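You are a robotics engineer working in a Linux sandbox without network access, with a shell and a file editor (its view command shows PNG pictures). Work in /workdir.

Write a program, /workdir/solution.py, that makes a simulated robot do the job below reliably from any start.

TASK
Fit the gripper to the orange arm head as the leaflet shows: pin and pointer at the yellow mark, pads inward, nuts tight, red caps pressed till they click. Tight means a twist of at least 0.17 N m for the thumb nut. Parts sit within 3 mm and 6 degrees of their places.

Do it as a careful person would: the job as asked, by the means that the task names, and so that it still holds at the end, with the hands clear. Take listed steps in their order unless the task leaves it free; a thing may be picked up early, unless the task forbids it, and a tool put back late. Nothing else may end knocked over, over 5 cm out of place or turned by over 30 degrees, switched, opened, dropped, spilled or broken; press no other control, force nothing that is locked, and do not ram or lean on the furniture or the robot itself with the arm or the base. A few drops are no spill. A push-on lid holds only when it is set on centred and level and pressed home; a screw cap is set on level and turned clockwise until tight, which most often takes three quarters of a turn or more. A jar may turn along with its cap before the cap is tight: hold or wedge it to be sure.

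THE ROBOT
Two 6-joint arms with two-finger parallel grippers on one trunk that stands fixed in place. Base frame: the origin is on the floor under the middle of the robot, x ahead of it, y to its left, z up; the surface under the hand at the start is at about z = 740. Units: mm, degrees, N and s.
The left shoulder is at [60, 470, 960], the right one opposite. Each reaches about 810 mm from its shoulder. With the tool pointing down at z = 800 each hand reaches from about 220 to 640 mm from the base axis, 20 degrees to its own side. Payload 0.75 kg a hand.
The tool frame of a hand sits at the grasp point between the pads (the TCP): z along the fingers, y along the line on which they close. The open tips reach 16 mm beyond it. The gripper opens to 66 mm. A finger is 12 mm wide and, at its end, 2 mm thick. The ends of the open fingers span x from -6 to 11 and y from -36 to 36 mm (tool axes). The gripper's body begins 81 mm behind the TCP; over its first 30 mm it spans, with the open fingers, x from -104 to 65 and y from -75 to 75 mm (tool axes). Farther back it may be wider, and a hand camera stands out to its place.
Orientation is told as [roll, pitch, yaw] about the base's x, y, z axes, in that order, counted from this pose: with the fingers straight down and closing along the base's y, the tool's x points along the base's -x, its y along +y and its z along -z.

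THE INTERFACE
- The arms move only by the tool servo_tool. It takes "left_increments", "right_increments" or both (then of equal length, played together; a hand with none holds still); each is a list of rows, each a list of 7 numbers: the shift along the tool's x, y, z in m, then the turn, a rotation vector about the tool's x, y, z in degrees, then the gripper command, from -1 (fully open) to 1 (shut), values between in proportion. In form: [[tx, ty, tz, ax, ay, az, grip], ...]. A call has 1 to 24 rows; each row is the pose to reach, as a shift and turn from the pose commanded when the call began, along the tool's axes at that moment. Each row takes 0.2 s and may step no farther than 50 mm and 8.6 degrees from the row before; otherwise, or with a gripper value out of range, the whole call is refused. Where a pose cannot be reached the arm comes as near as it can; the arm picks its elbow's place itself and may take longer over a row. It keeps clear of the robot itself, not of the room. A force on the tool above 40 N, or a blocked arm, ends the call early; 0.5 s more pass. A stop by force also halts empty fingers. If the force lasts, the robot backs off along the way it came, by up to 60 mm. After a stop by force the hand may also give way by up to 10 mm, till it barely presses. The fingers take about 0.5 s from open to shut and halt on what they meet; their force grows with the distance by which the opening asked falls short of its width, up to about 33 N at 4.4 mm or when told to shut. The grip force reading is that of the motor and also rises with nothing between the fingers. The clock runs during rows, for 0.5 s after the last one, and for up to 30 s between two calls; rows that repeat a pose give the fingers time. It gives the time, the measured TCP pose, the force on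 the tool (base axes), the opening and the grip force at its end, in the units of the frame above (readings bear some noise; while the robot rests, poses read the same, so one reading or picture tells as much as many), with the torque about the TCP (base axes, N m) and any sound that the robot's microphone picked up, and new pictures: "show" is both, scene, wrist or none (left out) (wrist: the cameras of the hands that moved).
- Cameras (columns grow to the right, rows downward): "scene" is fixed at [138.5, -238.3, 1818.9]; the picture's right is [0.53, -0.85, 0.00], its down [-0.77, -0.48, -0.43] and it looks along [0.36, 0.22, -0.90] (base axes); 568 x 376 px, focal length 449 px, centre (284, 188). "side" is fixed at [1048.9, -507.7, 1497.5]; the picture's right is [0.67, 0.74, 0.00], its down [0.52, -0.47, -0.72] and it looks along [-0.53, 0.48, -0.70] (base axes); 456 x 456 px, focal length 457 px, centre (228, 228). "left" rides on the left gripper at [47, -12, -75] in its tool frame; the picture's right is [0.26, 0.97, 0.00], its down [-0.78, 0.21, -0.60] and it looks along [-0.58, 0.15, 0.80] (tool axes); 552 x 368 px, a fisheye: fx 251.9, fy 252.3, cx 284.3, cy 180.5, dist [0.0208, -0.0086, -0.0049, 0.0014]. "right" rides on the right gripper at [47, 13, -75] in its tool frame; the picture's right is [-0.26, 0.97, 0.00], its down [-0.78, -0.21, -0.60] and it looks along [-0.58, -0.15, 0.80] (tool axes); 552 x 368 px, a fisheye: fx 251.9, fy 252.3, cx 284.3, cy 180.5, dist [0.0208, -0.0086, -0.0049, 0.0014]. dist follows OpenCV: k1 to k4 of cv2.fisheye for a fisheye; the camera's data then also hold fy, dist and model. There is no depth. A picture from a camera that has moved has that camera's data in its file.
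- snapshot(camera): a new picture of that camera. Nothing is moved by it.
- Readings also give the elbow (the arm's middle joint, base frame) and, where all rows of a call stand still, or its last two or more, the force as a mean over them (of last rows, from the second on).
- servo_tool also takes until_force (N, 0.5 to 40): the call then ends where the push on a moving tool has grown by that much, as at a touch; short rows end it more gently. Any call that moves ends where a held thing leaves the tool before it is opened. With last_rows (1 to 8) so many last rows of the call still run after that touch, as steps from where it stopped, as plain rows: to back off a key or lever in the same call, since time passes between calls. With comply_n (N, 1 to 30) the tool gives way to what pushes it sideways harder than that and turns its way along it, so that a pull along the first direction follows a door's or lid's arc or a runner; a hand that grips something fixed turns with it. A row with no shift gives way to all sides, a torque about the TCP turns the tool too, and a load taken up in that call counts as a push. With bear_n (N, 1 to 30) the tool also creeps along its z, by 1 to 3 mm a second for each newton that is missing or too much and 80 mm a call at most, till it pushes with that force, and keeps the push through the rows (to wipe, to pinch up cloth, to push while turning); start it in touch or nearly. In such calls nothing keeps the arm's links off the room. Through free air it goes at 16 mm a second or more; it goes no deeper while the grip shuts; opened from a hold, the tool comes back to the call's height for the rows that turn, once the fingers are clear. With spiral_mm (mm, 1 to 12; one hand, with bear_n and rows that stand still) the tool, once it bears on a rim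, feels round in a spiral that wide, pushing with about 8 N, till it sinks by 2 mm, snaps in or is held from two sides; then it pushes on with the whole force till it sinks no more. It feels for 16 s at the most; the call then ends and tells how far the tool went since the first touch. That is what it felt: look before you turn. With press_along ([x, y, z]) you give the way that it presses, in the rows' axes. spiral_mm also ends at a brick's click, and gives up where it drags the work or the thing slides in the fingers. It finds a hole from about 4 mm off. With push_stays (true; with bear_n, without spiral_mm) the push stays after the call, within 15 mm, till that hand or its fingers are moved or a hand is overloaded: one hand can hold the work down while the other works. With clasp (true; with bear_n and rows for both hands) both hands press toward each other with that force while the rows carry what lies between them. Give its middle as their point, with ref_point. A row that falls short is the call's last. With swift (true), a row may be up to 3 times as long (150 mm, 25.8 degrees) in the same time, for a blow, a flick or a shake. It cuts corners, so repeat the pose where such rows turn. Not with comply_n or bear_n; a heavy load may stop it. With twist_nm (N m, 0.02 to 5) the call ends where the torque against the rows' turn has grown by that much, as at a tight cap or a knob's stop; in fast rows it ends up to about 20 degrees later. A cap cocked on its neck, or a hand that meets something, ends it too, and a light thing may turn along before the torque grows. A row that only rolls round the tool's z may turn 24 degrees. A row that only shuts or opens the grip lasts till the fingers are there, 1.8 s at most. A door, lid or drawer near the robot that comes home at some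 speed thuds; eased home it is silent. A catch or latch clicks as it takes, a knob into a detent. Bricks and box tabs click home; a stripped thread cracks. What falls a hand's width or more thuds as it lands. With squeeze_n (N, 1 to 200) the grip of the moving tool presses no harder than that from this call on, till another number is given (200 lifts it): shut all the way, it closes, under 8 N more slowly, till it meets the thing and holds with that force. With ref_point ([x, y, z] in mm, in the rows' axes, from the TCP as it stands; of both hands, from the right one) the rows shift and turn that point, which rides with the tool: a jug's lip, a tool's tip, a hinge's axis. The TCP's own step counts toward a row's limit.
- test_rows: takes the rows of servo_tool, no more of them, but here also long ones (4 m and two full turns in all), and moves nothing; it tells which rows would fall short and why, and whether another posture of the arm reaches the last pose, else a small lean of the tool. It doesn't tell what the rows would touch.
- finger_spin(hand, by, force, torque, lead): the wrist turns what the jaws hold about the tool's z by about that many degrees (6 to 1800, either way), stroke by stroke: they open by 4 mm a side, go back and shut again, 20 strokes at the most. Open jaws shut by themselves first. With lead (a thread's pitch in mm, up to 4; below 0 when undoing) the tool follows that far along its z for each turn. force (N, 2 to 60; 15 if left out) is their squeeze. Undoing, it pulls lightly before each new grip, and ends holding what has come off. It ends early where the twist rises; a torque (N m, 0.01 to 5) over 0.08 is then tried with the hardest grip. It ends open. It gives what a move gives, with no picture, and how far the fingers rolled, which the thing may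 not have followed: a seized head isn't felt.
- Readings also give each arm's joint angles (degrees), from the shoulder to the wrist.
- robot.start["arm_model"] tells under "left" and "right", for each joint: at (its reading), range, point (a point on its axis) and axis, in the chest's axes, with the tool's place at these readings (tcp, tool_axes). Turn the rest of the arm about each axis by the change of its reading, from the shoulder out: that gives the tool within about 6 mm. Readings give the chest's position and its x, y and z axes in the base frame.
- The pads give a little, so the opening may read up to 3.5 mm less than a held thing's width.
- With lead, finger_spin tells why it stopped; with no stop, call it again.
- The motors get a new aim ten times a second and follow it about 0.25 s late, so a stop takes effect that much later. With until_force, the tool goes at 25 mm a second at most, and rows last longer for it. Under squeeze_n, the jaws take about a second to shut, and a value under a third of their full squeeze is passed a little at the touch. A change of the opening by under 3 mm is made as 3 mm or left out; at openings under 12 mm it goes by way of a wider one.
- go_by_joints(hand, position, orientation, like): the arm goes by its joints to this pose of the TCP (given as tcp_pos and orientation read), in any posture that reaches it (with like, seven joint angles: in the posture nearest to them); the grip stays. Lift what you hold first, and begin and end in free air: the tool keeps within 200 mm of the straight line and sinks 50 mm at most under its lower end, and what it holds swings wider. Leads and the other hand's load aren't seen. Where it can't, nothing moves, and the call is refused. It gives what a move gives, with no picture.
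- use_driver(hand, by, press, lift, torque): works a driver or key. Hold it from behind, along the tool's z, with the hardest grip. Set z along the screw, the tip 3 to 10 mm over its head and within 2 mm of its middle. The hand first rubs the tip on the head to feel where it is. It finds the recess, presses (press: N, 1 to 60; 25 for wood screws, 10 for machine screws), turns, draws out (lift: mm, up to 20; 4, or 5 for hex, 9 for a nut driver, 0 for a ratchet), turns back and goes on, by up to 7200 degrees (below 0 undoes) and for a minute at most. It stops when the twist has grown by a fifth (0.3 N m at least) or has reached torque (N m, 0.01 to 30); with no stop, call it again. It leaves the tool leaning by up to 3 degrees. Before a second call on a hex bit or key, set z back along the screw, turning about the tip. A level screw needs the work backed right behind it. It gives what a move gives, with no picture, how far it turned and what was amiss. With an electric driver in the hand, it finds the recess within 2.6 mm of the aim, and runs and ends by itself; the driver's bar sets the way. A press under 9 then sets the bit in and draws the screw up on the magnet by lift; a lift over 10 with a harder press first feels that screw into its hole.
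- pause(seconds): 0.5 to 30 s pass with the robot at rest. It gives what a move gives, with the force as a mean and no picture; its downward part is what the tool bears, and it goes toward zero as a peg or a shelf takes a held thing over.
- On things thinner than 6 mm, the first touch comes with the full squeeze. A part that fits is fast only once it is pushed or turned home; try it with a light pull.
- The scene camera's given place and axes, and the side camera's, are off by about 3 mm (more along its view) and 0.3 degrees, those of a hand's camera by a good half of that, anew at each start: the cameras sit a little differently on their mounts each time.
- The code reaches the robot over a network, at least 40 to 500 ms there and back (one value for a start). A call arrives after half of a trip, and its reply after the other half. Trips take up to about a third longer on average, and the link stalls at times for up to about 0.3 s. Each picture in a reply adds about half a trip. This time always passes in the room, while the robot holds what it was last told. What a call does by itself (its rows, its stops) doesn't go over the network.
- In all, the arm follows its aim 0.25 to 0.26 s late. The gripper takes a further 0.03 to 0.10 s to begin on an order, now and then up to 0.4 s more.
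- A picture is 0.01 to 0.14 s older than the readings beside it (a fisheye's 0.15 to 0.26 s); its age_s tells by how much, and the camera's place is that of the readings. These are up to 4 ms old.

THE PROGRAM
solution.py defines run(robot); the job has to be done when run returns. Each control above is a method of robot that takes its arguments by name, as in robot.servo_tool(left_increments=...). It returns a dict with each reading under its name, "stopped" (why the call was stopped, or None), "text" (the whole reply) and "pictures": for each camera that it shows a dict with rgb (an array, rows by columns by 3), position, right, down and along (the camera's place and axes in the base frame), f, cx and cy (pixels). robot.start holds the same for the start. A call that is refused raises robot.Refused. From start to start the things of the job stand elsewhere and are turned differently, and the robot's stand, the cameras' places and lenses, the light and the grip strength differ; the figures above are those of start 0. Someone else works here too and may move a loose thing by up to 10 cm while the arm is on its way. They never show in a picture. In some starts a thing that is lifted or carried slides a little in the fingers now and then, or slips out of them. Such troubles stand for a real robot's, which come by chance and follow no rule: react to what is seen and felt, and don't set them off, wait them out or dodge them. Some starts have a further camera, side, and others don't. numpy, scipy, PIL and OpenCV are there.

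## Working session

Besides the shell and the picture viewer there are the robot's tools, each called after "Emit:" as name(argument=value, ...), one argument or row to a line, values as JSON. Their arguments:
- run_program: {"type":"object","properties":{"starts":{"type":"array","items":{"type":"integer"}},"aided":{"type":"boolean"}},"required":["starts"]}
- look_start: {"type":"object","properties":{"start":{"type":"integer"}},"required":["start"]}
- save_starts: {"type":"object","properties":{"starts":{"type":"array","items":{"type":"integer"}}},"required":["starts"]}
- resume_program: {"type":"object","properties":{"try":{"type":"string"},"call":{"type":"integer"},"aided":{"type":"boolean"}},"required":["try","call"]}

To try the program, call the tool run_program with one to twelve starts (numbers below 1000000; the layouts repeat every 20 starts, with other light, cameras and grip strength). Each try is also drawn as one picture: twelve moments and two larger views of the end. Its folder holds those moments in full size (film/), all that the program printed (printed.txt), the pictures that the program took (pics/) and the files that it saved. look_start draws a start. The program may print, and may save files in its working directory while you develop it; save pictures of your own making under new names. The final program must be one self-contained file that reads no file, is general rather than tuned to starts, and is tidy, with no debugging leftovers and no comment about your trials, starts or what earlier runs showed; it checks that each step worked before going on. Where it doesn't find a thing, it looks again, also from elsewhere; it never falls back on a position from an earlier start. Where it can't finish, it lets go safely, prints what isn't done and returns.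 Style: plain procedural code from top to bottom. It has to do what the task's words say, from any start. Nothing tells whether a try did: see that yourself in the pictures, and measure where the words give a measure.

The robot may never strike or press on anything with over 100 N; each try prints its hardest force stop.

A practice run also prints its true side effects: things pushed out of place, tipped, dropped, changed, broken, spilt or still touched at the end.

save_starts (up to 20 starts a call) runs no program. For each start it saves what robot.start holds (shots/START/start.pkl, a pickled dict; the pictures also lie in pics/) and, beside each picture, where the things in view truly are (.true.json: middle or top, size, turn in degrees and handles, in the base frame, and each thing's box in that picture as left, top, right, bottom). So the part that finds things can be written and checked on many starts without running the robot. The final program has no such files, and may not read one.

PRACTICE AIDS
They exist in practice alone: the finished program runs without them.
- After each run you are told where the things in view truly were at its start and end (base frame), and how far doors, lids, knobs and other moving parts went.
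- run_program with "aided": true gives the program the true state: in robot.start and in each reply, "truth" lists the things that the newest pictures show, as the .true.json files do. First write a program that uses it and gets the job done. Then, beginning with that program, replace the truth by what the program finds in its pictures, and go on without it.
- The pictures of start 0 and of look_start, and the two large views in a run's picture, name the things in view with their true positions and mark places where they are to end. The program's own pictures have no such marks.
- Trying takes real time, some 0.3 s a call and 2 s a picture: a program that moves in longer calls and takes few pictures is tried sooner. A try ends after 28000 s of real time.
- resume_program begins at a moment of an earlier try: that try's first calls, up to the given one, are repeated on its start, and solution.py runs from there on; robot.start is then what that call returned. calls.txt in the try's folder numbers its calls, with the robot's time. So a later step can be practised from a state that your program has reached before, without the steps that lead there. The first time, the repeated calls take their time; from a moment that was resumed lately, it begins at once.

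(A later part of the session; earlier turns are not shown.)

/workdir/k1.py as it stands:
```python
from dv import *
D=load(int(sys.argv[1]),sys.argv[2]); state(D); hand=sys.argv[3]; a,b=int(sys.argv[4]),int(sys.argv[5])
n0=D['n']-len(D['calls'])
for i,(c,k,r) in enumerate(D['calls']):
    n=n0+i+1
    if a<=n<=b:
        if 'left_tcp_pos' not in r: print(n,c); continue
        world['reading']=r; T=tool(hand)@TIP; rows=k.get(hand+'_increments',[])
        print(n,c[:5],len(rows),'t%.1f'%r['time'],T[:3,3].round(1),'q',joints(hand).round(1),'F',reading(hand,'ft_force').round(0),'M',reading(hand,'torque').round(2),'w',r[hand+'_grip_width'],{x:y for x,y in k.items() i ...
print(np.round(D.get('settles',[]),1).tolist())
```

Emit:
run_program(
  starts=[160,161,162,163,164,165,166,167,168,169,170,171],
  aided=true,
)

```text
start 160: the program ran to its end; ended at 7439 s after 2540 calls; force stops 0; side effects: head finger0 on the floor; head gripper was dropped, not set down; head finger0 was dropped, not set down; head plate was dropped, not set down; picture: runs/029_start160/film.png
truly, at the start (base frame, mm): centring ring middle [383.0, 213.0, 752.0], turned -4.0 degrees; index pin middle [349.0, 80.0, 752.0], turned 15.0 degrees; adaptor plate middle [497.0, 274.0, 746.0], turned 117.0 degrees; gripper body middle [695.0, 284.0, 774.0], turned 88.0 degrees; thick washer middle [403.0, -392.0, 744.0], turned 147.0 degrees; gripper finger middle [316.0, -68.0, 767.0], turned 42.0 degrees; thick washer middle [476.0, -186.0, 744.0], turned 58.0 degrees; gripper finger middle [657.0, -334.0, 767.0], turned 176.0 degrees; thumb nut middle [532.0, -152.0, 752.0], turned 5.0 degrees; lock cap middle [569.0, -275.0, 748.0], turned 131.0 degrees; thumb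 nut middle [484.0, -257.0, 752.0], turned -85.0 degrees; lock cap middle [461.0, -388.0, 748.0], turned -167.0 degrees
truly, at the end (base frame, mm): centring ring middle [490.0, 20.0, 839.0], turned -74.0 degrees; adaptor plate middle [490.0, 20.0, 846.0], turned -90.0 degrees; gripper body middle [490.0, 13.0, 886.0], turned -90.0 degrees; thick washer middle [490.0, 80.0, 864.0], turned -149.0 degrees; gripper finger middle [9.0, -517.0, 12.0], turned 118.0 degrees; thick washer middle [490.0, -40.0, 864.0], turned 112.0 degrees; gripper finger middle [525.0, 19.0, 927.0], turned -88.0 degrees; thumb nut middle [490.0, 80.0, 881.0], turned -72.0 degrees; lock cap middle [569.0, -275.0, 748.0], turned 131.0 degrees; thumb nut middle [490.0, -40.0, 881.0], turned -116.0 degrees; lock cap middle [461.0, -388.0, 748.0], turned -167.0 degrees
Trying again: injected drop
Trying again: injected drop
Trying again: injected drop
Trying again: injected drop
Trying again: the finger was not found
Trying again: the finger was not found
Trying again: the finger was not found
Trying again: the finger was not found
Trying again: the finger was not found
Trying again: the finger was not found
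Not done: finger, cap, cap (the finger was not found)
calls 2540 views 622 cpu 3871 time 7439.3 settle [1.04 1.07]

start 161: the program ran to its end; ended at 2167 s after 890 calls; force stops 0; side effects: head finger1 was dropped, not set down; head nut1 was dropped, not set down; head plate was dropped, not set down; picture: runs/029_start161/film.png
truly, at the start (base frame, mm): centring ring middle [350.0, 70.0, 752.0], turned -65.0 degrees; index pin middle [349.0, 145.0, 752.0], turned 88.0 degrees; adaptor plate middle [464.0, 229.0, 746.0], turned 165.0 degrees; gripper body middle [656.0, 268.0, 774.0], turned 23.0 degrees; thick washer middle [341.0, -36.0, 744.0], turned -48.0 degrees; gripper finger middle [597.0, -291.0, 767.0], turned 18.0 degrees; thick washer middle [594.0, -227.0, 744.0], turned -67.0 degrees; gripper finger middle [317.0, -126.0, 767.0], turned -129.0 degrees; thumb nut middle [442.0, -161.0, 752.0], turned -10.0 degrees; lock cap middle [676.0, -173.0, 748.0], turned -147.0 degrees; thumb nut middle [533.0, -182.0, 752.0], turned -175.0 degrees; lock cap middle [426.0, -227.0, 748.0], turned -124.0 degrees
truly, at the end (base frame, mm): centring ring middle [490.0, 21.0, 839.0], turned -16.0 degrees; index pin middle [490.0, -15.0, 838.0], turned -180.0 degrees; adaptor plate middle [490.0, 20.0, 846.0], turned -90.0 degrees; gripper body middle [491.0, 13.0, 886.0], turned -90.0 degrees; thick washer middle [490.0, 80.0, 864.0], turned -33.0 degrees; gripper finger middle [525.0, 20.0, 927.0], turned -89.0 degrees; thick washer middle [490.0, -40.0, 864.0], turned -47.0 degrees; gripper finger middle [456.0, 20.0, 927.0], turned 90.0 degrees; thumb nut middle [490.0, 80.0, 881.0], turned -121.0 degrees; lock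 cap middle [448.0, 20.0, 921.0], turned -143.0 degrees; thumb nut middle [490.0, -40.0, 881.0], turned 151.0 degrees; lock cap middle [534.0, 20.0, 921.0], turned -55.0 degrees
Trying again: injected drop
Trying again: injected drop
Trying again: the finger is not where it was seen
Trying again: injected drop
Trying again: injected drop
calls 890 views 152 cpu 442 time 2167.1 settle [0.82 0.97]

start 162: the program ran to its end; ended at 2377 s after 756 calls; force stops 0; side effects: none; picture: runs/029_start162/film.png
truly, at the start (base frame, mm): centring ring middle [377.0, 360.0, 752.0], turned -46.0 degrees; index pin middle [380.0, 186.0, 752.0], turned -113.0 degrees; adaptor plate middle [524.0, 230.0, 746.0], turned -147.0 degrees; gripper body middle [730.0, 330.0, 774.0], turned 173.0 degrees; thick washer middle [325.0, 80.0, 744.0], turned 124.0 degrees; gripper finger middle [645.0, -229.0, 767.0], turned -109.0 degrees; thick washer middle [303.0, -219.0, 744.0], turned 72.0 degrees; gripper finger middle [426.0, -150.0, 767.0], turned 129.0 degrees; thumb nut middle [550.0, -155.0, 752.0], turned -77.0 degrees; lock cap middle [479.0, -116.0, 748.0], turned 111.0 degrees; thumb nut middle [344.0, -354.0, 752.0], turned -54.0 degrees; lock cap middle [606.0, -154.0, 748.0], turned -136.0 degrees
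truly, at the end (base frame, mm): centring ring middle [490.0, 20.0, 839.0], turned -152.0 degrees; adaptor plate middle [490.0, 20.0, 846.0], turned -90.0 degrees; gripper body middle [807.0, 338.0, 772.0], turned -3.0 degrees; thick washer middle [325.0, 80.0, 744.0], turned 124.0 degrees; gripper finger middle [645.0, -229.0, 767.0], turned -109.0 degrees; thick washer middle [303.0, -219.0, 744.0], turned 72.0 degrees; gripper finger middle [426.0, -150.0, 767.0], turned 129.0 degrees; thumb nut middle [550.0, -155.0, 752.0], turned -77.0 degrees; lock cap middle [479.0, -116.0, 748.0], turned 111.0 degrees; thumb nut middle [344.0, -354.0, 752.0], turned -54.0 degrees; lock cap middle [606.0, -154.0, 748.0], turned -136.0 degrees
Trying again: injected drop
Trying again: the body was not found
Trying again: the body was not found
Trying again: the body was not found
Trying again: the body was not found
Trying again: the body was not found
Not done: body, washer, washer, nut, nut, finger, finger, cap, cap (the body was not found)
calls 756 views 197 cpu 1069 time 2377.1 settle [1.28 0.85]

start 163: the program ran to its end; ended at 1944 s after 895 calls; force stops 0; side effects: none; picture: runs/029_start163/film.png
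truly, at the start (base frame, mm): centring ring middle [367.0, -91.0, 752.0], turned -111.0 degrees; index pin middle [278.0, 244.0, 752.0], turned 72.0 degrees; adaptor plate middle [366.0, 294.0, 746.0], turned 100.0 degrees; gripper body middle [555.0, 299.0, 774.0], turned 53.0 degrees; thick washer middle [289.0, 78.0, 744.0], turned 173.0 degrees; gripper finger middle [465.0, -229.0, 767.0], turned 150.0 degrees; thick washer middle [245.0, -17.0, 744.0], turned -164.0 degrees; gripper finger middle [578.0, -79.0, 767.0], turned 133.0 degrees; thumb nut middle [455.0, -90.0, 752.0], turned -89.0 degrees; lock cap middle [596.0, -151.0, 748.0], turned -133.0 degrees; thumb nut middle [329.0, -236.0, 752.0], turned -110.0 degrees; lock cap middle [533.0, -277.0, 748.0], turned 77.0 degrees; leaflet middle [785.0, -238.0, 873.0], turned -91.0 degrees
truly, at the end (base frame, mm): centring ring middle [440.0, 70.0, 839.0], turned -107.0 degrees; index pin middle [440.0, 35.0, 838.0], turned -23.0 degrees; adaptor plate middle [440.0, 70.0, 846.0], turned -90.0 degrees; gripper body middle [439.0, 63.0, 886.0], turned -90.0 degrees; thick washer middle [440.0, 10.0, 864.0], turned 112.0 degrees; gripper finger middle [405.0, 70.0, 927.0], turned 90.0 degrees; thick washer middle [440.0, 130.0, 864.0], turned -165.0 degrees; gripper finger middle [474.0, 71.0, 927.0], turned -90.0 degrees; thumb nut middle [440.0, 10.0, 881.0], turned -63.0 degrees; lock cap middle [482.0, 70.0, 921.0], turned 117.0 degrees; thumb nut middle [440.0, 130.0, 881.0], turned -61.0 degrees; lock cap middle [396.0, 70.0, 921.0], turned 36.0 degrees
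Trying again: the plate is not between the fingers
Trying again: injected drop
Trying again: the left arm was stopped: stopped in row 5 (left hand): the held thing left the tool; the commanded pose is now the measured one
Trying again: injected drop
Trying again: injected drop
Trying again: the washer is not where it was seen
Trying again: the washer is not where it was seen
Trying again: the right arm was stopped: stopped in row 5 (right hand): the held thing left the tool; the commanded pose is now the measured one
Trying again: injected drop
calls 895 views 147 cpu 386 time 1943.6 settle [0.81 0.91]

start 164: the program ran to its end; ended at 2050 s after 887 calls; force stops 0; side effects: none; picture: runs/029_start164/film.png
truly, at the start (base frame, mm): centring ring middle [453.0, 259.0, 752.0], turned 70.0 degrees; index pin middle [411.0, 216.0, 752.0], turned 142.0 degrees; adaptor plate middle [412.0, 416.0, 746.0], turned 1.0 degrees; gripper body middle [626.0, 242.0, 774.0], turned 86.0 degrees; thick washer middle [288.0, 138.0, 744.0], turned -47.0 degrees; gripper finger middle [631.0, -358.0, 767.0], turned 101.0 degrees; thick washer middle [346.0, -78.0, 744.0], turned 104.0 degrees; gripper finger middle [482.0, -236.0, 767.0], turned -176.0 degrees; thumb nut middle [555.0, -124.0, 752.0], turned -34.0 degrees; lock cap middle [622.0, -163.0, 748.0], turned -42.0 degrees; thumb nut middle [600.0, -211.0, 752.0], turned -39.0 degrees; lock cap middle [510.0, -301.0, 748.0], turned 121.0 degrees
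truly, at the end (base frame, mm): centring ring middle [490.0, 20.0, 839.0], turned -2.0 degrees; adaptor plate middle [490.0, 20.0, 846.0], turned -90.0 degrees; gripper body middle [490.0, 13.0, 886.0], turned -90.0 degrees; thick washer middle [490.0, -39.0, 864.0], turned -73.0 degrees; gripper finger middle [455.0, 20.0, 927.0], turned 90.0 degrees; thick washer middle [490.0, 80.0, 864.0], turned 123.0 degrees; gripper finger middle [525.0, 20.0, 927.0], turned -89.0 degrees; thumb nut middle [490.0, -40.0, 881.0], turned -70.0 degrees; lock cap middle [447.0, 20.0, 921.0], turned -17.0 degrees; thumb nut middle [490.0, 80.0, 881.0], turned 35.0 degrees; lock cap middle [533.0, 20.0, 921.0], turned 148.0 degrees
Trying again: injected drop
Trying again: injected drop
Trying again: injected drop
Trying again: injected drop
calls 887 views 141 cpu 279 time 2049.4 settle [0.88 0.91]

start 165: the program ran to its end; ended at 1828 s after 801 calls; force stops 0; side effects: none; picture: runs/029_start165/film.png
truly, at the start (base frame, mm): centring ring middle [314.0, 367.0, 752.0], turned 114.0 degrees; index pin middle [257.0, 107.0, 752.0], turned 90.0 degrees; adaptor plate middle [485.0, 360.0, 746.0], turned -78.0 degrees; gripper body middle [696.0, 227.0, 774.0], turned 107.0 degrees; thick washer middle [295.0, -47.0, 744.0], turned -173.0 degrees; gripper finger middle [413.0, -145.0, 767.0], turned -11.0 degrees; thick washer middle [342.0, -161.0, 744.0], turned -170.0 degrees; gripper finger middle [281.0, -107.0, 767.0], turned 148.0 degrees; thumb nut middle [292.0, 52.0, 752.0], turned 19.0 degrees; lock cap middle [493.0, -87.0, 748.0], turned -23.0 degrees; thumb nut middle [383.0, -233.0, 752.0], turned -101.0 degrees; lock cap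 middle [482.0, -149.0, 748.0], turned 173.0 degrees; leaflet middle [722.0, -199.0, 873.0], turned -104.0 degrees
truly, at the end (base frame, mm): 
Trying again: the ring is not where it was seen
Trying again: injected drop
Trying again: injected drop
Trying again: injected drop
Trying again: injected drop
calls 801 views 128 cpu 265 time 1828.3 settle [0.73 0.9 ]

start 166: the program ran to its end; ended at 2052 s after 915 calls; force stops 0; side effects: head gripper was dropped, not set down; head finger1 was dropped, not set down; head nut1 was dropped, not set down; picture: runs/029_start166/film.png
truly, at the start (base frame, mm): centring ring middle [307.0, -6.0, 752.0], turned 117.0 degrees; index pin middle [335.0, 66.0, 752.0], turned 174.0 degrees; adaptor plate middle [454.0, 277.0, 746.0], turned 98.0 degrees; gripper body middle [640.0, 255.0, 774.0], turned 21.0 degrees; thick washer middle [682.0, -214.0, 744.0], turned 24.0 degrees; gripper finger middle [580.0, -145.0, 767.0], turned 49.0 degrees; thick washer middle [532.0, -239.0, 744.0], turned 128.0 degrees; gripper finger middle [327.0, -333.0, 767.0], turned 72.0 degrees; thumb nut middle [454.0, -136.0, 752.0], turned -119.0 degrees; lock cap middle [501.0, -144.0, 748.0], turned 8.0 degrees; thumb nut middle [344.0, -107.0, 752.0], turned 113.0 degrees; lock cap middle [680.0, -152.0, 748.0], turned 88.0 degrees; rest pad middle [330.0, -1080.0, 1005.0], turned 90.0 degrees; rest pad middle [400.0, -1080.0, 1005.0], turned 90.0 degrees; pin stand middle [400.0, -1080.0, 972.0], turned 90.0 degrees; guide pin middle [470.0, -1080.0, 1074.0], turned 90.0 degrees
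truly, at the end (base frame, mm): centring ring middle [490.0, 20.0, 839.0], turned 91.0 degrees; index pin middle [490.0, -15.0, 838.0], turned -128.0 degrees; adaptor plate middle [490.0, 20.0, 846.0], turned -90.0 degrees; gripper body middle [490.0, 13.0, 886.0], turned -90.0 degrees; thick washer middle [490.0, 80.0, 864.0], turned 65.0 degrees; gripper finger middle [525.0, 20.0, 927.0], turned -87.0 degrees; thick washer middle [490.0, -40.0, 864.0], turned 177.0 degrees; gripper finger middle [456.0, 19.0, 927.0], turned 89.0 degrees; thumb nut middle [490.0, -40.0, 881.0], turned -80.0 degrees; lock cap middle [533.0, 20.0, 921.0], turned -63.0 degrees; thumb nut middle [490.0, 80.0, 881.0], turned -150.0 degrees; lock cap middle [447.0, 20.0, 921.0], turned 93.0 degrees
Trying again: injected drop
Trying again: no hand can take and fit the body
Trying again: no hand can take and fit the body
Trying again: no hand can take and fit the body
Trying again: no hand can take and fit the body
Trying again: the washer is not where it was seen
Trying again: injected drop
Trying again: injected drop
Trying again: injected drop
calls 915 views 147 cpu 450 time 2052.1 settle [0.85 0.98]

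start 167: the program ran to its end; ended at 1997 s after 817 calls; force stops 0; side effects: none; picture: runs/029_start167/film.png
truly, at the start (base frame, mm): centring ring middle [329.0, 116.0, 752.0], turned -101.0 degrees; index pin middle [329.0, 250.0, 752.0], turned -56.0 degrees; adaptor plate middle [420.0, 207.0, 746.0], turned -86.0 degrees; gripper body middle [571.0, 252.0, 774.0], turned -63.0 degrees; thick washer middle [570.0, -177.0, 744.0], turned 66.0 degrees; gripper finger middle [348.0, -308.0, 767.0], turned -2.0 degrees; thick washer middle [388.0, -395.0, 744.0], turned -7.0 degrees; gripper finger middle [407.0, -178.0, 767.0], turned -100.0 degrees; thumb nut middle [472.0, -227.0, 752.0], turned 55.0 degrees; lock cap middle [519.0, -213.0, 748.0], turned -10.0 degrees; thumb nut middle [473.0, -447.0, 752.0], turned -179.0 degrees; lock cap middle [573.0, -346.0, 748.0], turned -166.0 degrees
truly, at the end (base frame, mm): centring ring middle [490.0, -30.0, 839.0], turned -121.0 degrees; adaptor plate middle [490.0, -30.0, 846.0], turned -90.0 degrees; gripper body middle [490.0, -37.0, 886.0], turned -90.0 degrees; thick washer middle [490.0, -90.0, 864.0], turned 26.0 degrees; gripper finger middle [525.0, -30.0, 927.0], turned -92.0 degrees; thick washer middle [490.0, 30.0, 864.0], turned 58.0 degrees; gripper finger middle [454.0, -31.0, 927.0], turned 90.0 degrees; thumb nut middle [490.0, -90.0, 881.0], turned 39.0 degrees; lock cap middle [533.0, -30.0, 921.0], turned 27.0 degrees; thumb nut middle [490.0, 30.0, 881.0], turned 119.0 degrees; lock cap middle [447.0, -30.0, 921.0], turned 164.0 degrees
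Trying again: injected drop
Trying again: the fingers missed the washer
Trying again: injected drop
Trying again: injected drop
Trying again: injected drop
calls 817 views 133 cpu 301 time 1997.0 settle [0.65 0.82]

start 168: the program ran to its end; ended at 1834 s after 905 calls; force stops 0; side effects: none; picture: runs/029_start168/film.png
truly, at the start (base frame, mm): centring ring middle [350.0, 133.0, 752.0], turned -173.0 degrees; index pin middle [443.0, 319.0, 752.0], turned 132.0 degrees; adaptor plate middle [402.0, 214.0, 746.0], turned -11.0 degrees; gripper body middle [639.0, 214.0, 774.0], turned -150.0 degrees; thick washer middle [298.0, -166.0, 744.0], turned -85.0 degrees; gripper finger middle [311.0, -19.0, 767.0], turned -58.0 degrees; thick washer middle [647.0, -293.0, 744.0], turned 33.0 degrees; gripper finger middle [425.0, -298.0, 767.0], turned 86.0 degrees; thumb nut middle [530.0, -196.0, 752.0], turned 142.0 degrees; lock cap middle [505.0, -149.0, 748.0], turned 79.0 degrees; thumb nut middle [426.0, -151.0, 752.0], turned -36.0 degrees; lock cap middle [591.0, -220.0, 748.0], turned -56.0 degrees
truly, at the end (base frame, mm): centring ring middle [490.0, 20.0, 839.0], turned 173.0 degrees; index pin middle [490.0, -15.0, 838.0], turned 48.0 degrees; adaptor plate middle [490.0, 20.0, 846.0], turned -90.0 degrees; gripper body middle [490.0, 13.0, 886.0], turned -90.0 degrees; thick washer middle [490.0, -40.0, 864.0], turned 165.0 degrees; gripper finger middle [525.0, 20.0, 927.0], turned -88.0 degrees; thick washer middle [490.0, 80.0, 864.0], turned -150.0 degrees; gripper finger middle [455.0, 20.0, 927.0], turned 91.0 degrees; thumb nut middle [490.0, 80.0, 881.0], turned -102.0 degrees; lock cap middle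 [533.0, 20.0, 921.0], turned -2.0 degrees; thumb nut middle [490.0, -40.0, 881.0], turned 9.0 degrees; lock cap middle [447.0, 20.0, 921.0], turned -91.0 degrees
Trying again: injected drop
Trying again: injected drop
Trying again: the body is not between the fingers
Trying again: the washer is not where it was seen
Trying again: injected drop
Trying again: injected drop
calls 905 views 139 cpu 250 time 1834.2 settle [1.06 1.1 ]

start 169: the program ran to its end; ended at 1564 s after 624 calls; force stops 0; side effects: none; picture: runs/029_start169/film.png
truly, at the start (base frame, mm): centring ring middle [362.0, 353.0, 752.0], turned -158.0 degrees; index pin middle [325.0, 113.0, 752.0], turned 87.0 degrees; adaptor plate middle [413.0, 224.0, 746.0], turned 161.0 degrees; gripper body middle [621.0, 264.0, 774.0], turned -29.0 degrees; thick washer middle [537.0, -358.0, 744.0], turned 107.0 degrees; gripper finger middle [557.0, -154.0, 767.0], turned -159.0 degrees; thick washer middle [367.0, -351.0, 744.0], turned -50.0 degrees; gripper finger middle [651.0, -194.0, 767.0], turned 139.0 degrees; thumb nut middle [351.0, -77.0, 752.0], turned -93.0 degrees; lock cap middle [625.0, -138.0, 748.0], turned -90.0 degrees; thumb nut middle [411.0, -212.0, 752.0], turned -117.0 degrees; lock cap middle [611.0, -303.0, 748.0], turned -108.0 degrees; rest pad middle [330.0, -1080.0, 1005.0], turned 90.0 degrees; rest pad middle [400.0, -1080.0, 1005.0], turned 90.0 degrees; pin stand middle [400.0, -1080.0, 972.0], turned 90.0 degrees
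truly, at the end (base frame, mm): centring ring middle [362.0, 353.0, 752.0], turned -158.0 degrees; index pin middle [218.0, 50.0, 52.0], turned 7.0 degrees; adaptor plate middle [413.0, 224.0, 746.0], turned 161.0 degrees; gripper body middle [621.0, 264.0, 774.0], turned -29.0 degrees; thick washer middle [537.0, -358.0, 744.0], turned 107.0 degrees; gripper finger middle [557.0, -154.0, 767.0], turned -159.0 degrees; thick washer middle [367.0, -351.0, 744.0], turned -50.0 degrees; gripper finger middle [651.0, -194.0, 767.0], turned 139.0 degrees; thumb nut middle [351.0, -77.0, 752.0], turned -93.0 degrees; lock cap middle [625.0, -138.0, 748.0], turned -90.0 degrees; thumb nut middle [411.0, -212.0, 752.0], turned -117.0 degrees; lock cap middle [611.0, -303.0, 748.0], turned -108.0 degrees
Trying again: injected drop
Trying again: the pin is not where it was seen
Trying again: the pin is not where it was seen
Trying again: no hand can take and fit the pin
Trying again: no hand can take and fit the pin
Trying again: no hand can take and fit the pin
Not done: pin, ring, plate, body, washer, washer, nut, nut, finger, finger, cap, cap (no hand can take and fit the pin)
calls 624 views 176 cpu 639 time 1564.2 settle [0.6  1.09]

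start 170: the program ran to its end; ended at 1749 s after 873 calls; force stops 0; side effects: none; picture: runs/029_start170/film.png
truly, at the start (base frame, mm): centring ring middle [348.0, -6.0, 752.0], turned 175.0 degrees; index pin middle [304.0, 156.0, 752.0], turned -84.0 degrees; adaptor plate middle [411.0, 225.0, 746.0], turned 166.0 degrees; gripper body middle [692.0, 219.0, 774.0], turned 168.0 degrees; thick washer middle [360.0, -362.0, 744.0], turned -147.0 degrees; gripper finger middle [367.0, -285.0, 767.0], turned -159.0 degrees; thick washer middle [390.0, -233.0, 744.0], turned -79.0 degrees; gripper finger middle [502.0, -334.0, 767.0], turned -28.0 degrees; thumb nut middle [380.0, -160.0, 752.0], turned 170.0 degrees; lock cap middle [532.0, -179.0, 748.0], turned 51.0 degrees; thumb nut middle [549.0, -271.0, 752.0], turned 67.0 degrees; lock cap middle [444.0, -191.0, 748.0], turned -30.0 degrees
truly, at the end (base frame, mm): 
Trying again: injected drop
Trying again: injected drop
Trying again: injected drop
Trying again: injected drop
calls 873 views 139 cpu 298 time 1749.4 settle [0.72 0.89]

start 171: the program ran to its end; ended at 2278 s after 1127 calls; force stops 0; side effects: none; picture: runs/029_start171/film.png
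truly, at the start (base frame, mm): centring ring middle [539.0, 251.0, 752.0], turned 67.0 degrees; index pin middle [337.0, 78.0, 752.0], turned -14.0 degrees; adaptor plate middle [385.0, 462.0, 746.0], turned 91.0 degrees; gripper body middle [516.0, 355.0, 774.0], turned -180.0 degrees; thick washer middle [370.0, -205.0, 744.0], turned 151.0 degrees; gripper finger middle [365.0, -112.0, 767.0], turned -74.0 degrees; thick washer middle [425.0, -153.0, 744.0], turned -131.0 degrees; gripper finger middle [652.0, -49.0, 767.0], turned -80.0 degrees; thumb nut middle [440.0, -75.0, 752.0], turned -93.0 degrees; lock cap middle [613.0, -111.0, 748.0], turned -9.0 degrees; thumb nut middle [419.0, -294.0, 752.0], turned 71.0 degrees; lock cap middle [475.0, -204.0, 748.0], turned 36.0 degrees
truly, at the end (base frame, mm): centring ring middle [490.0, 120.0, 839.0], turned 117.0 degrees; index pin middle [490.0, 85.0, 838.0], turned -12.0 degrees; adaptor plate middle [490.0, 120.0, 846.0], turned -90.0 degrees; gripper body middle [490.0, 113.0, 886.0], turned -90.0 degrees; thick washer middle [490.0, 180.0, 864.0], turned -170.0 degrees; gripper finger middle [524.0, 121.0, 927.0], turned -89.0 degrees; thick washer middle [490.0, 60.0, 864.0], turned 128.0 degrees; gripper finger middle [455.0, 120.0, 927.0], turned 90.0 degrees; thumb nut middle [490.0, 60.0, 881.0], turned -178.0 degrees; lock cap middle [533.0, 120.0, 921.0], turned -7.0 degrees; thumb nut middle [490.0, 180.0, 881.0], turned 127.0 degrees; lock cap middle [447.0, 121.0, 921.0], turned -77.0 degrees
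Trying again: injected drop
Trying again: the body is not where it was seen
Trying again: the body is not between the fingers
Trying again: injected drop
Trying again: injected drop
Trying again: injected drop
Trying again: the cap is not where it was seen
Trying again: the cap is not where it was seen
Trying again: the cap does not go into its seat
Trying again: the cap cannot be fitted as it is held
calls 1127 views 201 cpu 342 time 2278.3 settle [0.68 0.94]
```

```bash
cd /workdir && cat > lg.sh <<'E'
#!/bin/bash
# lg.sh run start from to
awk -v a=$3 -v b=$4 '$1>=a && $1<=b' runs/$(printf %03d $1)_start$2/log.txt | grep -v "${5:-measure_head}" | cut -c1-${W:-170}
E
chmod +x lg.sh; grep -H "DROP\|recovered\|Trying\|\[st\]" runs/029_start16[38]/log.txt runs/029_start171/log.txt | grep -v injected | sed 's/runs.029_start//;s/.log.txt//' | cut -c1-230
```

```text
163: 124   [st] stopped in row 5 (left hand): the held thing left the tool; the commanded pose is now the measured one
163:125 Trying again: the plate is not between the fingers
163: 128 recovered plate [('<371.0 290.6 740.4 y99.4 t0.0>', 'table', np.float64(0.83))] TRUE [([367.0, 294.0, 746.0], 0)]
163: 174 DROP body <557.3 280.7 920.5 y48.1 t1.2>
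163: 178 recovered body [('<560.5 277.9 740.5 y47.8 t0.0>', 'table', np.float64(0.72))] TRUE [([561.0, 288.0, 774.0], 0)]
163: 193   [st] stopped in row 5 (left hand): the held thing left the tool; the commanded pose is now the measured one
163:193 Trying again: the left arm was stopped: stopped in row 5 (left hand): the held thing left the tool; the commanded pose is now the measured one
163: 196 recovered body [('<567.3 282.0 740.6 y48.7 t0.0>', 'table', np.float64(0.73))] TRUE [([567.0, 292.0, 774.0], 0)]
163: 242 DROP washer <292.6 75.0 948.9 y64.9 t0.3>
163: 245 recovered washer [('<245.8 -18.5 740.0 y0.0 t0.0>', 'table', np.float64(0.77)), ('<591.7 -35.4 750.0 y0.0 t0.0>', 'dark', np.float64(0.52))] TRUE [([289.0, 77.0, 744.0], 0), ([245.0, -17.0, 744.0], 0)]
163: 295 DROP washer <309.2 11.1 947.8 y-43.3 t0.3>
163: 298 recovered washer [('<391.9 92.5 840.0 y-0.0 t0.0>', 'grey', np.float64(0.56))] TRUE [([440.0, 10.0, 864.0], 0), ([298.0, 29.0, 744.0], 0)]
163:302 Trying again: the washer is not where it was seen
163:305 Trying again: the washer is not where it was seen
163: 632   [st] stopped in row 5 (right hand): the held thing left the tool; the commanded pose is now the measured one
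163:632 Trying again: the right arm was stopped: stopped in row 5 (right hand): the held thing left the tool; the commanded pose is now the measured one
163: 635 recovered finger [('<572.7 -90.7 739.9 y132.3 t0.0>', 'table', np.float64(0.75)), ('<474.7 -173.8 751.9 y-56.8 t90.0>', 'table', np.float64(0.7))] TRUE [([453.0, -151.0, 752.0], 90), ([578.0, -79.0, 767.0], 0)]
163: 738 DROP finger <345.4 -141.0 792.7 y-29.4 t40.4>
163: 741 recovered finger [('<357.2 -184.1 751.9 y-115.1 t90.0>', 'table', np.float64(0.76))] TRUE [([338.0, -202.0, 752.0], 90), ([475.0, 70.0, 927.0], 0)]
168: 75 DROP pin <463.2 259.9 923.0 y29.1 t3.2>
168: 78 recovered pin [('<450.0 255.9 740.0 y-0.0 t0.0>', 'table', np.float64(0.58))] TRUE [([448.0, 254.0, 746.0], 90)]
168: 173 DROP ring <348.3 131.8 807.5 y-104.8 t0.2>
168: 176 recovered ring [('<324.7 140.5 740.0 y0.0 t0.0>', 'table', np.float64(0.63))] TRUE [([329.0, 141.0, 752.0], 0)]
168: 266   [st] stopped in row 6 (left hand): the held thing left the tool; the commanded pose is now the measured one
168:267 Trying again: the body is not between the fingers
168: 270 recovered body [('<644.2 220.8 739.9 y-149.5 t0.0>', 'table', np.float64(0.77))] TRUE [([643.0, 213.0, 774.0], 0)]
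168:310 Trying again: the washer is not where it was seen
168: 356 DROP washer <668.6 -369.5 884.4 y-0.1 t0.6>
168: 359 recovered washer [('<675.7 -365.4 740.0 y0.0 t0.0>', 'table', np.float64(0.86))] TRUE [([490.0, -40.0, 864.0], 0), ([678.0, -368.0, 744.0], 0)]
168: 570 DROP nut <527.0 -192.7 893.1 y120.5 t0.2>
168: 573 recovered nut [('<472.2 -163.2 764.0 y165.8 t180.0>', 'table', np.float64(0.86))] TRUE [([475.0, -165.0, 752.0], 180), ([490.0, -40.0, 881.0], 0)]
168: 725   [st] stopped in row 18 (left hand): the held thing left the tool; the commanded pose is now the measured one
171: 155 DROP body <529.4 348.5 825.4 y179.4 t0.2>
171: 158 recovered body [('<527.3 350.9 739.3 y180.0 t0.0>', 'table', np.float64(0.76))] TRUE [([516.0, 356.0, 774.0], 0)]
171:164 Trying again: the body is not where it was seen
171: 180   [st] stopped in row 6 (left hand): the held thing left the tool; the commanded pose is now the measured one
171:181 Trying again: the body is not between the fingers
171: 184 recovered body [('<536.0 294.9 739.4 y175.1 t0.0>', 'table', np.float64(0.74))] TRUE [([526.0, 300.0, 774.0], 0)]
171: 308 DROP nut <439.2 -76.5 885.0 y-49.7 t1.2>
171: 311 recovered nut [('<440.1 -77.6 739.7 y0.0 t0.0>', 'table', np.float64(0.85)), ('<417.3 -297.6 739.9 y0.0 t0.0>', 'table', np.float64(0.85))] TRUE [([440.0, -74.0, 752.0], 0), ([419.0, -294.0, 752.0], 0)]
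171: 711 DROP cap <614.5 -115.1 832.4 y50.3 t0.3>
171: 714 recovered cap [('<609.7 -120.2 748.9 y-105.1 t90.0>', 'table', np.float64(0.72)), ('<473.6 -208.7 739.9 y0.0 t0.0>', 'table', np.float64(0.7))] TRUE [([608.0, -123.0, 749.0], 90), ([475.0, -204.0, 748.0], 0)]
171: 828 DROP cap <486.2 14.9 961.0 y52.1 t24.0>
171: 848 recovered cap [('<431.3 -132.4 757.0 y-163.0 t180.0>', 'table', np.float64(0.6))] TRUE [([533.0, 120.0, 921.0], 0), ([430.0, -133.0, 750.0], 135)]
171:867 Trying again: the cap is not where it was seen
171:884 Trying again: the cap is not where it was seen
171:984 Trying again: the cap does not go into its seat
171:1081 Trying again: the cap cannot be fitted as it is held
```

```bash
cd /workdir && ./lg.sh 29 163 114 215 | grep -v "locate\|lower"; echo; ./lg.sh 29 168 256 285| grep -v "locate\|lower"; echo; ./lg.sh 29 171 140 200| grep -v "locate\|lower"; export OMP_NUM_THREADS=1; python k1.py 29 163 left 120 125 | cut -c1-190 | head -6;  python k1.py 29 168 left 263 267 | cut -c1-190 | head -5
```

```text
 116 note_parts v29 pl0.83(371,290) bo0.73(556,288)
 116 choose ==== plate <371.3 290.4 740.5 y99.1 t0.0> left lean6 cost4.6  t219
 119 part v30 0.93 [0.3 0.5 0.9 0.  0.  0. ] TRUE 366 294 746 y100 t0
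 124   [st] stopped in row 5 (left hand): the held thing left the tool; the commanded pose is now the measured one
125 Trying again: the plate is not between the fingers
 128 note_parts v32 pl0.83(370,290) wa0.75(291,73) bo0.72(555,288)
 128 recovered plate [('<371.0 290.6 740.4 y99.4 t0.0>', 'table', np.float64(0.83))] TRUE [([367.0, 294.0, 746.0], 0)]
 131 note_parts v33 pl0.84(371,290) bo0.73(556,288)
 131 choose ==== plate <371.3 291.0 740.6 y99.4 t0.0> left lean-6 cost5.5  t253
 134 part v34 0.93 [ 0.7  0.4  0.7  0.  -0.  -0.1] TRUE 367 294 746 y100 t0
 141 load v35 f0.00 (tight 0.91 wide 0.91) [-0.2  1.   0.1  0.  -0.  -0.1] w49.5 t0.1 TRUE 367 294 775 y100 t0
 146 load v36 f0.00 (tight 0.95 wide 0.95) [-0.1  0.   0.2  0.  -0.  -0. ] w49.5 t0.3 TRUE 440 71 889 y-90 t1
 148 enter True TRUE 440 71 875 y-90 t1
 158 note_parts v38 bo0.73(555,289)
 158 choose ==== body <556.0 289.2 740.6 y52.5 t0.0> left lean6 cost4.9  t310
 162 part v39 0.86 [-0.6  0.7  0.9 -0.  -0.   0.1] TRUE 555 299 774 y53 t0
 169 lift over0.0 -> 0.0 [ 0.7 -0.9 32.2]
 170 load v40 f0.00 (tight 0.75 wide 0.75) [-0.1  1.2  0.4  0.4  0.3  0. ] w41.8 t1.0 TRUE 556 299 807 y53 t1
 172   [heard] thud
 174 DROP body <557.3 280.7 920.5 y48.1 t1.2>
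174 Trying again: injected drop
 178 note_parts v41 bo0.72(560,277)
 178 recovered body [('<560.5 277.9 740.5 y47.8 t0.0>', 'table', np.float64(0.72))] TRUE [([561.0, 288.0, 774.0], 0)]
 181 note_parts v42 bo0.74(560,277)
 181 choose ==== body <560.9 277.6 740.4 y47.8 t0.0> left lean-6 cost5.5  t357
 184 part v43 0.84 [ 0.6  0.8  0.4 -0.  -0.  -0. ] TRUE 561 288 774 y48 t0
 191 lift over0.0 -> 0.0 [ 0.4 -0.6 34.1]
 192 load v44 f0.00 (tight 0.68 wide 0.69) [0.1 1.2 0.2 0.1 0.1 0.2] w41.8 t0.1 TRUE 561 287 809 y48 t0
 193   [st] stopped in row 5 (left hand): the held thing left the tool; the commanded pose is now the measured one
193 Trying again: the left arm was stopped: stopped in row 5 (left hand): the held thing left the tool; the commanded pose is now the measured one
 196 note_parts v45 bo0.73(567,281)
 196 recovered body [('<567.3 282.0 740.6 y48.7 t0.0>', 'table', np.float64(0.73))] TRUE [([567.0, 292.0, 774.0], 0)]
 199 note_parts v46 bo0.72(567,282)
 199 choose ==== body <567.5 282.4 740.5 y48.8 t0.0> left lean12 cost7.0  t391
 203 part v47 0.87 [-0.5  0.3  1.   0.  -0.   0.1] TRUE 567 292 774 y49 t0
 208 lift over0.0 -> 0.0 [ 2.8 -1.4 37.4]
 209 load v48 f0.00 (tight 0.75 wide 0.74) [-0.1  1.   0.5  0.3  0.1  0.2] w41.8 t1.3 TRUE 570 290 812 y49 t1
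 212 load v49 f0.00 (tight 0.70 wide 0.71) [ 0.  -0.1  0.1  0.1 -0.1 -0. ] w41.8 t0.4 TRUE 440 62 923 y-90 t0

 256 note_parts v54 bo0.76(639,221)
 256 choose ==== body <639.7 221.7 739.9 y-150.0 t0.0> left lean30 cost5.6  t509
 259 part v55 0.83 [ 0.6 -0.1  0.2  0.  -0.  -0. ] TRUE 639 214 774 y-150 t0
 266   [st] stopped in row 6 (left hand): the held thing left the tool; the commanded pose is now the measured one
 266 lift over0.0 -> 0.0 [ 8.9 -4.4 48. ]
267 Trying again: the body is not between the fingers
 270 note_parts v57 bo0.77(644,220)
 270 recovered body [('<644.2 220.8 739.9 y-149.5 t0.0>', 'table', np.float64(0.77))] TRUE [([643.0, 213.0, 774.0], 0)]
 273 note_parts v58 bo0.75(643,220)
 273 choose ==== body <643.7 220.3 740.0 y-149.6 t0.0> left lean42 cost7.5  t539
 276 part v59 0.80 [ 0.6  0.   0.3 -0.  -0.  -0. ] TRUE 643 213 774 y-150 t0
 283 lift over0.0 -> 0.0 [ 0.9 -1.4 35.2]
 284 load v60 f0.00 (tight 0.70 wide 0.72) [ 0.   0.6 -0.3  0.  -0.2  0.3] w41.7 t0.5 TRUE 644 212 809 y-150 t1

 142 note_parts v33 bo0.76(527,349)
 142 choose ==== body <527.5 349.9 739.5 y179.9 t0.0> left lean6 cost4.4  t273
 145 part v34 0.86 [-0.1 -0.2 -0.4  0.   0.  -0.1] TRUE 516 355 774 y-180 t0
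 150 lift over0.0 -> 0.0 [ 1.8 -1.1 30.9]
 151 load v35 f0.00 (tight 0.75 wide 0.74) [ 0.1  1.4 -0.2 -0.2  0.1  0.1] w41.7 t0.1 TRUE 518 354 806 y-180 t0
 153   [heard] thud
 155 DROP body <529.4 348.5 825.4 y179.4 t0.2>
155 Trying again: injected drop
 158 note_parts v36 bo0.76(527,350)
 158 recovered body [('<527.3 350.9 739.3 y180.0 t0.0>', 'table', np.float64(0.76))] TRUE [([516.0, 356.0, 774.0], 0)]
 161 note_parts v37 bo0.76(527,350)
 161 choose ==== body <527.5 350.8 739.7 y179.9 t0.0> left lean18 cost5.2  t310
 164 part v38 0.22 [ 6.2 -9.  -0.3  0.   0.  13.9] TRUE 523 301 774 y176 t0
164 Trying again: the body is not where it was seen
 167 note_parts v39 bo0.63(533,295)
 167 choose ==== body <533.9 295.1 739.3 y175.3 t0.0> left lean-12 cost5.8  t328
 171 part v40 0.83 [-0.2  0.7 -0.2 -0.  -0.   0. ] TRUE 523 301 774 y176 t0
 180   [st] stopped in row 6 (left hand): the held thing left the tool; the commanded pose is now the measured one
 180 lift over0.0 -> 0.0 [ 4.  -2.6 36.8]
181 Trying again: the body is not between the fingers
 184 note_parts v42 bo0.74(536,294)
 184 recovered body [('<536.0 294.9 739.4 y175.1 t0.0>', 'table', np.float64(0.74))] TRUE [([526.0, 300.0, 774.0], 0)]
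 187 note_parts v43 bo0.76(536,294)
 187 choose ==== body <536.2 294.9 739.5 y175.1 t0.0> left lean30 cost6.2  t370
 190 part v44 0.84 [ 0.5 -0.7 -0.3 -0.   0.  -0.1] TRUE 526 300 774 y176 t0
 198 lift over0.0 -> 0.0 [ 0.8 -2.1 32.5]
 199 load v45 f0.00 (tight 0.66 wide 0.66) [-0.   1.1 -0.2 -0.2 -0.1 -0.1] w41.7 t0.6 TRUE 527 298 807 y175 t1
120 servo 1 t229.9 [370.9 290.  767.3] q [ 32.2  23.8 115.8  -6.4  44.5 135.7] F [ 1. -0.  1.] M [ 0.05  0.03 -0.07] w 66.0 {}  
121 servo 6 t231.8 [370.3 291.2 745. ] q [ 32.   27.1 116.   -6.7  41.  136.6] F [ 0. -0.  2.] M [0.07 0.02 0.05] w 66.0 {}  
122 servo 2 t232.9 [371.7 290.4 744.2] q [ 32.   27.4 115.8  -6.7  40.9 136.6] F [-3.  2.  1.] M [-0.02 -0.03  0.05] w 66.0 {}  
123 servo 4 t234.6 [371.9 290.2 744.2] q [ 32.   27.4 115.8  -6.7  40.8 136.6] F [-3.  1.  3.] M [0.   0.14 0.04] w 49.5 {}  
124 servo 6 t236.3 [373.7 289.  769.6] q [ 32.1  23.7 115.2  -6.4  44.9 136.4] F [-1. -0. -3.] M [-0.04 -0.03  0.03] w 0.0 {} stopped in row 5 (left hand): the held t 
125 snapshot
263 servo 1 t520.6 [640.3 221.3 783.7] q [ 16.7  53.5  59.6  27.7  47.7 -58.6] F [ 5. -1. -2.] M [ 0.09  0.09 -0.04] w 56.1 {}  
264 servo 6 t522.5 [640.5 221.7 764. ] q [ 16.7  55.4  59.9  28.7  45.5 -59.9] F [-0.  1.  1.] M [ 0.05  0.08 -0.06] w 56.1 {}  
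265 servo 4 t524.2 [640.9 221.3 763.2] q [ 16.7  55.5  60.   29.   45.2 -60.5] F [0. 1. 5.] M [ 0.08 -0.1   0.02] w 41.7 {}  
266 servo 6 t526.5 [650.5 216.6 811.3] q [ 16.7  51.5  58.9  28.6  47.2 -59.1] F [-1.  0. -0.] M [-0.06 -0.05  0.01] w 0.0 {} stopped in row 6 (left hand): the held t 
267 snapshot
```

```bash
cd /workdir && ./lg.sh 29 171 828 1000 | grep -v "sight\|note_parts" | head -80
```

```text
 828 DROP cap <486.2 14.9 961.0 y52.1 t24.0>
828 Trying again: injected drop
 848 recovered cap [('<431.3 -132.4 757.0 y-163.0 t180.0>', 'table', np.float64(0.6))] TRUE [([533.0, 120.0, 921.0], 0), ([430.0, -133.0, 750.0], 135)]
 863 tell_rest 0.63 <433.8 -130.9 748.9 y-122.3 t90.0>TRUE 430 -133 750 y5 t135
 863 choose ==== cap <433.8 -130.9 748.9 y-122.3 t90.0> right lean72 cost11.7  t1784
 867 part v148 0.64 [-1.2  2.1 -0.   0.  -0.  16.3] TRUE 430 -133 750 y5 t135
867 Trying again: the cap is not where it was seen
 881 tell_rest 0.65 <421.6 -133.6 748.9 y-30.3 t90.0>TRUE 430 -133 750 y5 t135
 881 choose ==== cap <421.6 -133.6 748.9 y-30.3 t90.0> right lean54 cost10.1  t1830
 884 part v153 0.59 [ 0.9 -1.2 -0.1 -0.  -0.  23.7] TRUE 430 -133 750 y5 t135
884 Trying again: the cap is not where it was seen
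 897 tell_rest 0.65 <436.5 -140.5 749.0 y149.5 t90.0>TRUE 430 -133 750 y5 t135
 897 choose ==== cap <436.5 -140.5 749.0 y149.5 t90.0> right lean60 cost12.0  t1866
 901 part v158 0.58 [ 2.4  2.  -0.  -0.  -0.   4.2] TRUE 430 -133 750 y5 t135
 908 load v159 f0.00 (tight 0.42 wide 0.43) [-0.1  0.4  0.2  0.   0.  -0. ] w20.9 t89.9 TRUE 431 -132 779 y6 t135
 913 load v160 f0.00 (tight 0.44 wide 0.47) [-0.2  0.1  0.1  0.   0.  -0. ] w20.9 t0.5 TRUE 443 120 936 y-27 t95
 914 lower 12.5 () -> 10.9 xy[-0.4 -0.6]
 915 lower 7.5 (2.5,) -> 10.3 xy[ 0.4 -0. ]
 916 lower 8.8 (4,) -> 10.2 xy[0.6 0.4]
 916 enter False TRUE 444 121 930 y-26 t94
 917 lower 6.3 (0,) -> 3.2 xy[-0.  -0.6]
 918 load v161 f0.00 (tight 0.41 wide 0.45) [-0.   0.   0.1  0.   0.  -0. ] w20.9 t0.2 TRUE 444 121 933 y-25 t94
 919 lower 12.5 () -> 12.3 xy[ 0.1 -0.5]
 920 lower 7.5 (2.5,) -> 9.9 xy[-0.2  1.3]
 921 lower 8.4 (4,) -> 8.1 xy[-2.6  2.9]
 921 enter False TRUE 439 122 928 y-18 t89
 922 lower 8.4 (0,) -> 6.3 xy[-0.6  0.1]
 924 load v162 f0.00 (tight 0.50 wide 0.55) [-0.3 -0.2  0.3 -0.   0.   0. ] w20.9 t0.2 TRUE 444 119 935 y-19 t89
 926 lower 12.5 () -> 12.7 xy[-0.9  0.8]
 927 lower 12.2 () -> 10.3 xy[-0.8  0.2]
 928 lower 7.5 (2.5,) -> 10.0 xy[0.2 0.8]
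 929 lower 8.5 (4,) -> 10.0 xy[0.4 0.8]
 929 enter False TRUE 442 121 929 y-18 t88
 930 lower 6.5 (0,) -> 4.7 xy[ 0.7 -0.2]
 932 load v163 f0.00 (tight 0.51 wide 0.50) [-0.  -0.1  0.2 -0.   0.   0. ] w20.9 t0.9 TRUE 443 119 934 y-18 t88
 934 lower 12.5 () -> 10.0 xy[-1.1  0.4]
 935 lower 7.5 (2.5,) -> 9.8 xy[-0.1  1.1]
 936 lower 8.3 (4,) -> 9.8 xy[0.1 0.8]
 936 enter False TRUE 442 121 929 y-18 t88
 937 lower 6.7 (0,) -> 6.4 xy[ 0.4 -0.5]
 938 load v164 f0.00 (tight 0.51 wide 0.53) [-0.1 -0.   0.4 -0.   0.   0. ] w20.9 t1.3 TRUE 443 121 935 y-18 t88
 939 lower 12.5 () -> 12.3 xy[0.5 0.3]
 940 lower 7.5 (2.5,) -> 9.4 xy[0.9 0.9]
 941 lower 7.9 (4,) -> 8.0 xy[-1.3  2. ]
 941 enter False TRUE 439 121 928 y-18 t88
 942 lower 8.5 (0,) -> 9.7 xy[0.7 0.8]
 944 load v165 f0.00 (tight 0.50 wide 0.51) [-0.  -0.1  0.  -0.   0.   0. ] w20.9 t0.6 TRUE 442 120 936 y-19 t89
 945 lower 12.5 () -> 11.2 xy[-1.4 -0.7]
 946 lower 7.5 (2.5,) -> 10.1 xy[0.5 0.2]
 947 lower 8.6 (4,) -> 9.8 xy[0.4 0. ]
 947 enter False TRUE 442 121 929 y-18 t88
 948 lower 6.7 (0,) -> 6.9 xy[1.5 1.1]
 950 load v166 f0.00 (tight 0.55 wide 0.53) [-0.1  0.   0.5 -0.   0.   0. ] w20.9 t0.6 TRUE 442 121 936 y-18 t89
 951 lower 12.5 () -> 12.7 xy[-0.   0.5]
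 952 lower 7.5 (2.5,) -> 10.0 xy[0.4 0.8]
 953 lower 8.5 (4,) -> 9.9 xy[0.1 0.2]
 953 enter False TRUE 441 119 929 y-19 t89
 954 lower 6.6 (0,) -> 6.5 xy[1.2 0.5]
 955 load v167 f0.00 (tight 0.49 wide 0.56) [-0.  -0.  -0.1 -0.   0.   0. ] w20.9 t0.5 TRUE 442 120 936 y-19 t89
 956 lower 12.5 () -> 13.0 xy[ 0.4 -0.3]
 957 lower 7.5 (2.5,) -> 9.7 xy[1.  0.3]
 958 lower 8.2 (4,) -> 9.7 xy[0.7 0. ]
 958 enter False TRUE 442 120 929 y-19 t89
 959 lower 6.8 (0,) -> 5.5 xy[ 0.4 -0.3]
 960 load v168 f0.00 (tight 0.50 wide 0.51) [ 0.  -0.1  0.2 -0.   0.   0. ] w20.9 t0.4 TRUE 442 121 935 y-19 t89
 961 lower 12.5 () -> 14.7 xy[2.8 1.1]
 962 lower 12.5 () -> 10.8 xy[ 0.3 -0.3]
 963 lower 7.5 (2.5,) -> 8.5 xy[-0.3  0.5]
 964 lower 7.0 (4,) -> 0.8 xy[-4.3  4.6]
 964 enter False TRUE 434 121 921 y-21 t90
 965 lower 15.7 (0,) -> 13.9 xy[ 0.6 -0.4]
 967 load v169 f0.00 (tight 0.49 wide 0.50) [-0.1  0.  -0.1 -0.   0.   0. ] w20.9 t1.0 TRUE 443 119 937 y-21 t90
 968 lower 12.5 () -> 12.8 xy[-1.6 -0.2]
 969 lower 12.3 () -> 11.8 xy[-0.3  0.2]
 970 lower 7.5 (2.5,) -> 9.7 xy[-0.   0.2]
 971 lower 8.2 (4,) -> 9.6 xy[-0.   0.2]
 971 enter False TRUE 443 121 929 y-19 t89
 972 lower 6.9 (0,) -> 6.2 xy[ 1.1 -1. ]
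 974 load v170 f0.00 (tight 0.49 wide 0.51) [ 0.  -0.1  0.  -0.   0.   0. ] w20.9 t0.4 TRUE 441 120 934 y-20 t89
 975 lower 12.5 () -> 10.8 xy[-1.8 -0.2]
```

```bash
cd /workdir && grep -n "body" runs/029_start166/log.txt | cut -c1-200 | head -20; grep "body\|DROP" runs/029_start162/log.txt | cut -c1-250 | head -5;  grep -B3 -A6 "missed the washer" runs/029_start167/log.txt | cut -c1-200
```

```text
62: 141 choose ==== body <636.2 251.2 739.2 y20.3 t0.0> left lean24 cost10.9  t288
66: 160 DROP body <581.6 126.3 903.4 y-34.6 t9.5>
69: 163 recovered body [('<711.4 301.2 739.6 y166.9 t0.0>', 'table', np.float64(0.69))] TRUE [([700.0, 306.0, 774.0], 0)]
71:166 Trying again: no hand can take and fit the body
73:169 Trying again: no hand can take and fit the body
75:172 Trying again: no hand can take and fit the body
77:175 Trying again: no hand can take and fit the body
79: 178 choose ==== body <710.9 301.6 739.0 y166.8 t0.0> left lean24 cost18.9 RELAY<541.5 242.4 740.0 y-150.0 t0.0> t385
88: 201 choose ==== body <543.2 240.8 739.8 y-149.9 t0.0> left lean36 cost9.3  t431
 149 choose ==== body <737.2 329.4 739.0 y172.4 t0.0> left lean30 cost17.9 RELAY<463.5 292.6 740.0 y30.0 t0.0> t327
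 166 DROP body <731.3 328.5 865.9 y169.3 t18.3>
 226 recovered body [] TRUE [([807.0, 338.0, 772.0], 139)]
314 Trying again: the body was not found
402 Trying again: the body was not found
 251 note_parts v55 wa0.87(571,-175) ca0.81(520,-210) ca0.81(575,-344)
 251 choose ==== washer <571.8 -175.3 739.9 y0.0 t0.0> right lean12 cost4.2  t586
 255 part v56 0.88 [-0.4  0.1 -0.2  0.  -0.   0. ] TRUE 570 -177 744 y66 t0
262 Trying again: the fingers missed the washer
 265 note_parts v57 wa0.87(546,-266) ca0.81(574,-344) ca0.79(519,-211)
 265 choose ==== washer <546.8 -266.3 739.8 y0.0 t0.0> right lean24 cost5.4  t613
 268 part v58 0.89 [ 0.2  0.3 -0.1  0.  -0.   0. ] TRUE 545 -268 744 y58 t0
 275 load v59 f0.00 (tight 0.91 wide 0.90) [-0.2  0.5 -0.1  0.  -0.  -0. ] w20.5 t0.2 TRUE 546 -268 772 y58 t0
 280 load v60 f0.00 (tight 0.87 wide 0.87) [ 0.1 -0.  -0.1 -0.  -0.   0. ] w20.5 t0.2 TRUE 490 -91 889 y27 t0
 280 measure_head f0.76 [-0.2  0.2  0.8 -0.6 -0.1 -0.2]
```

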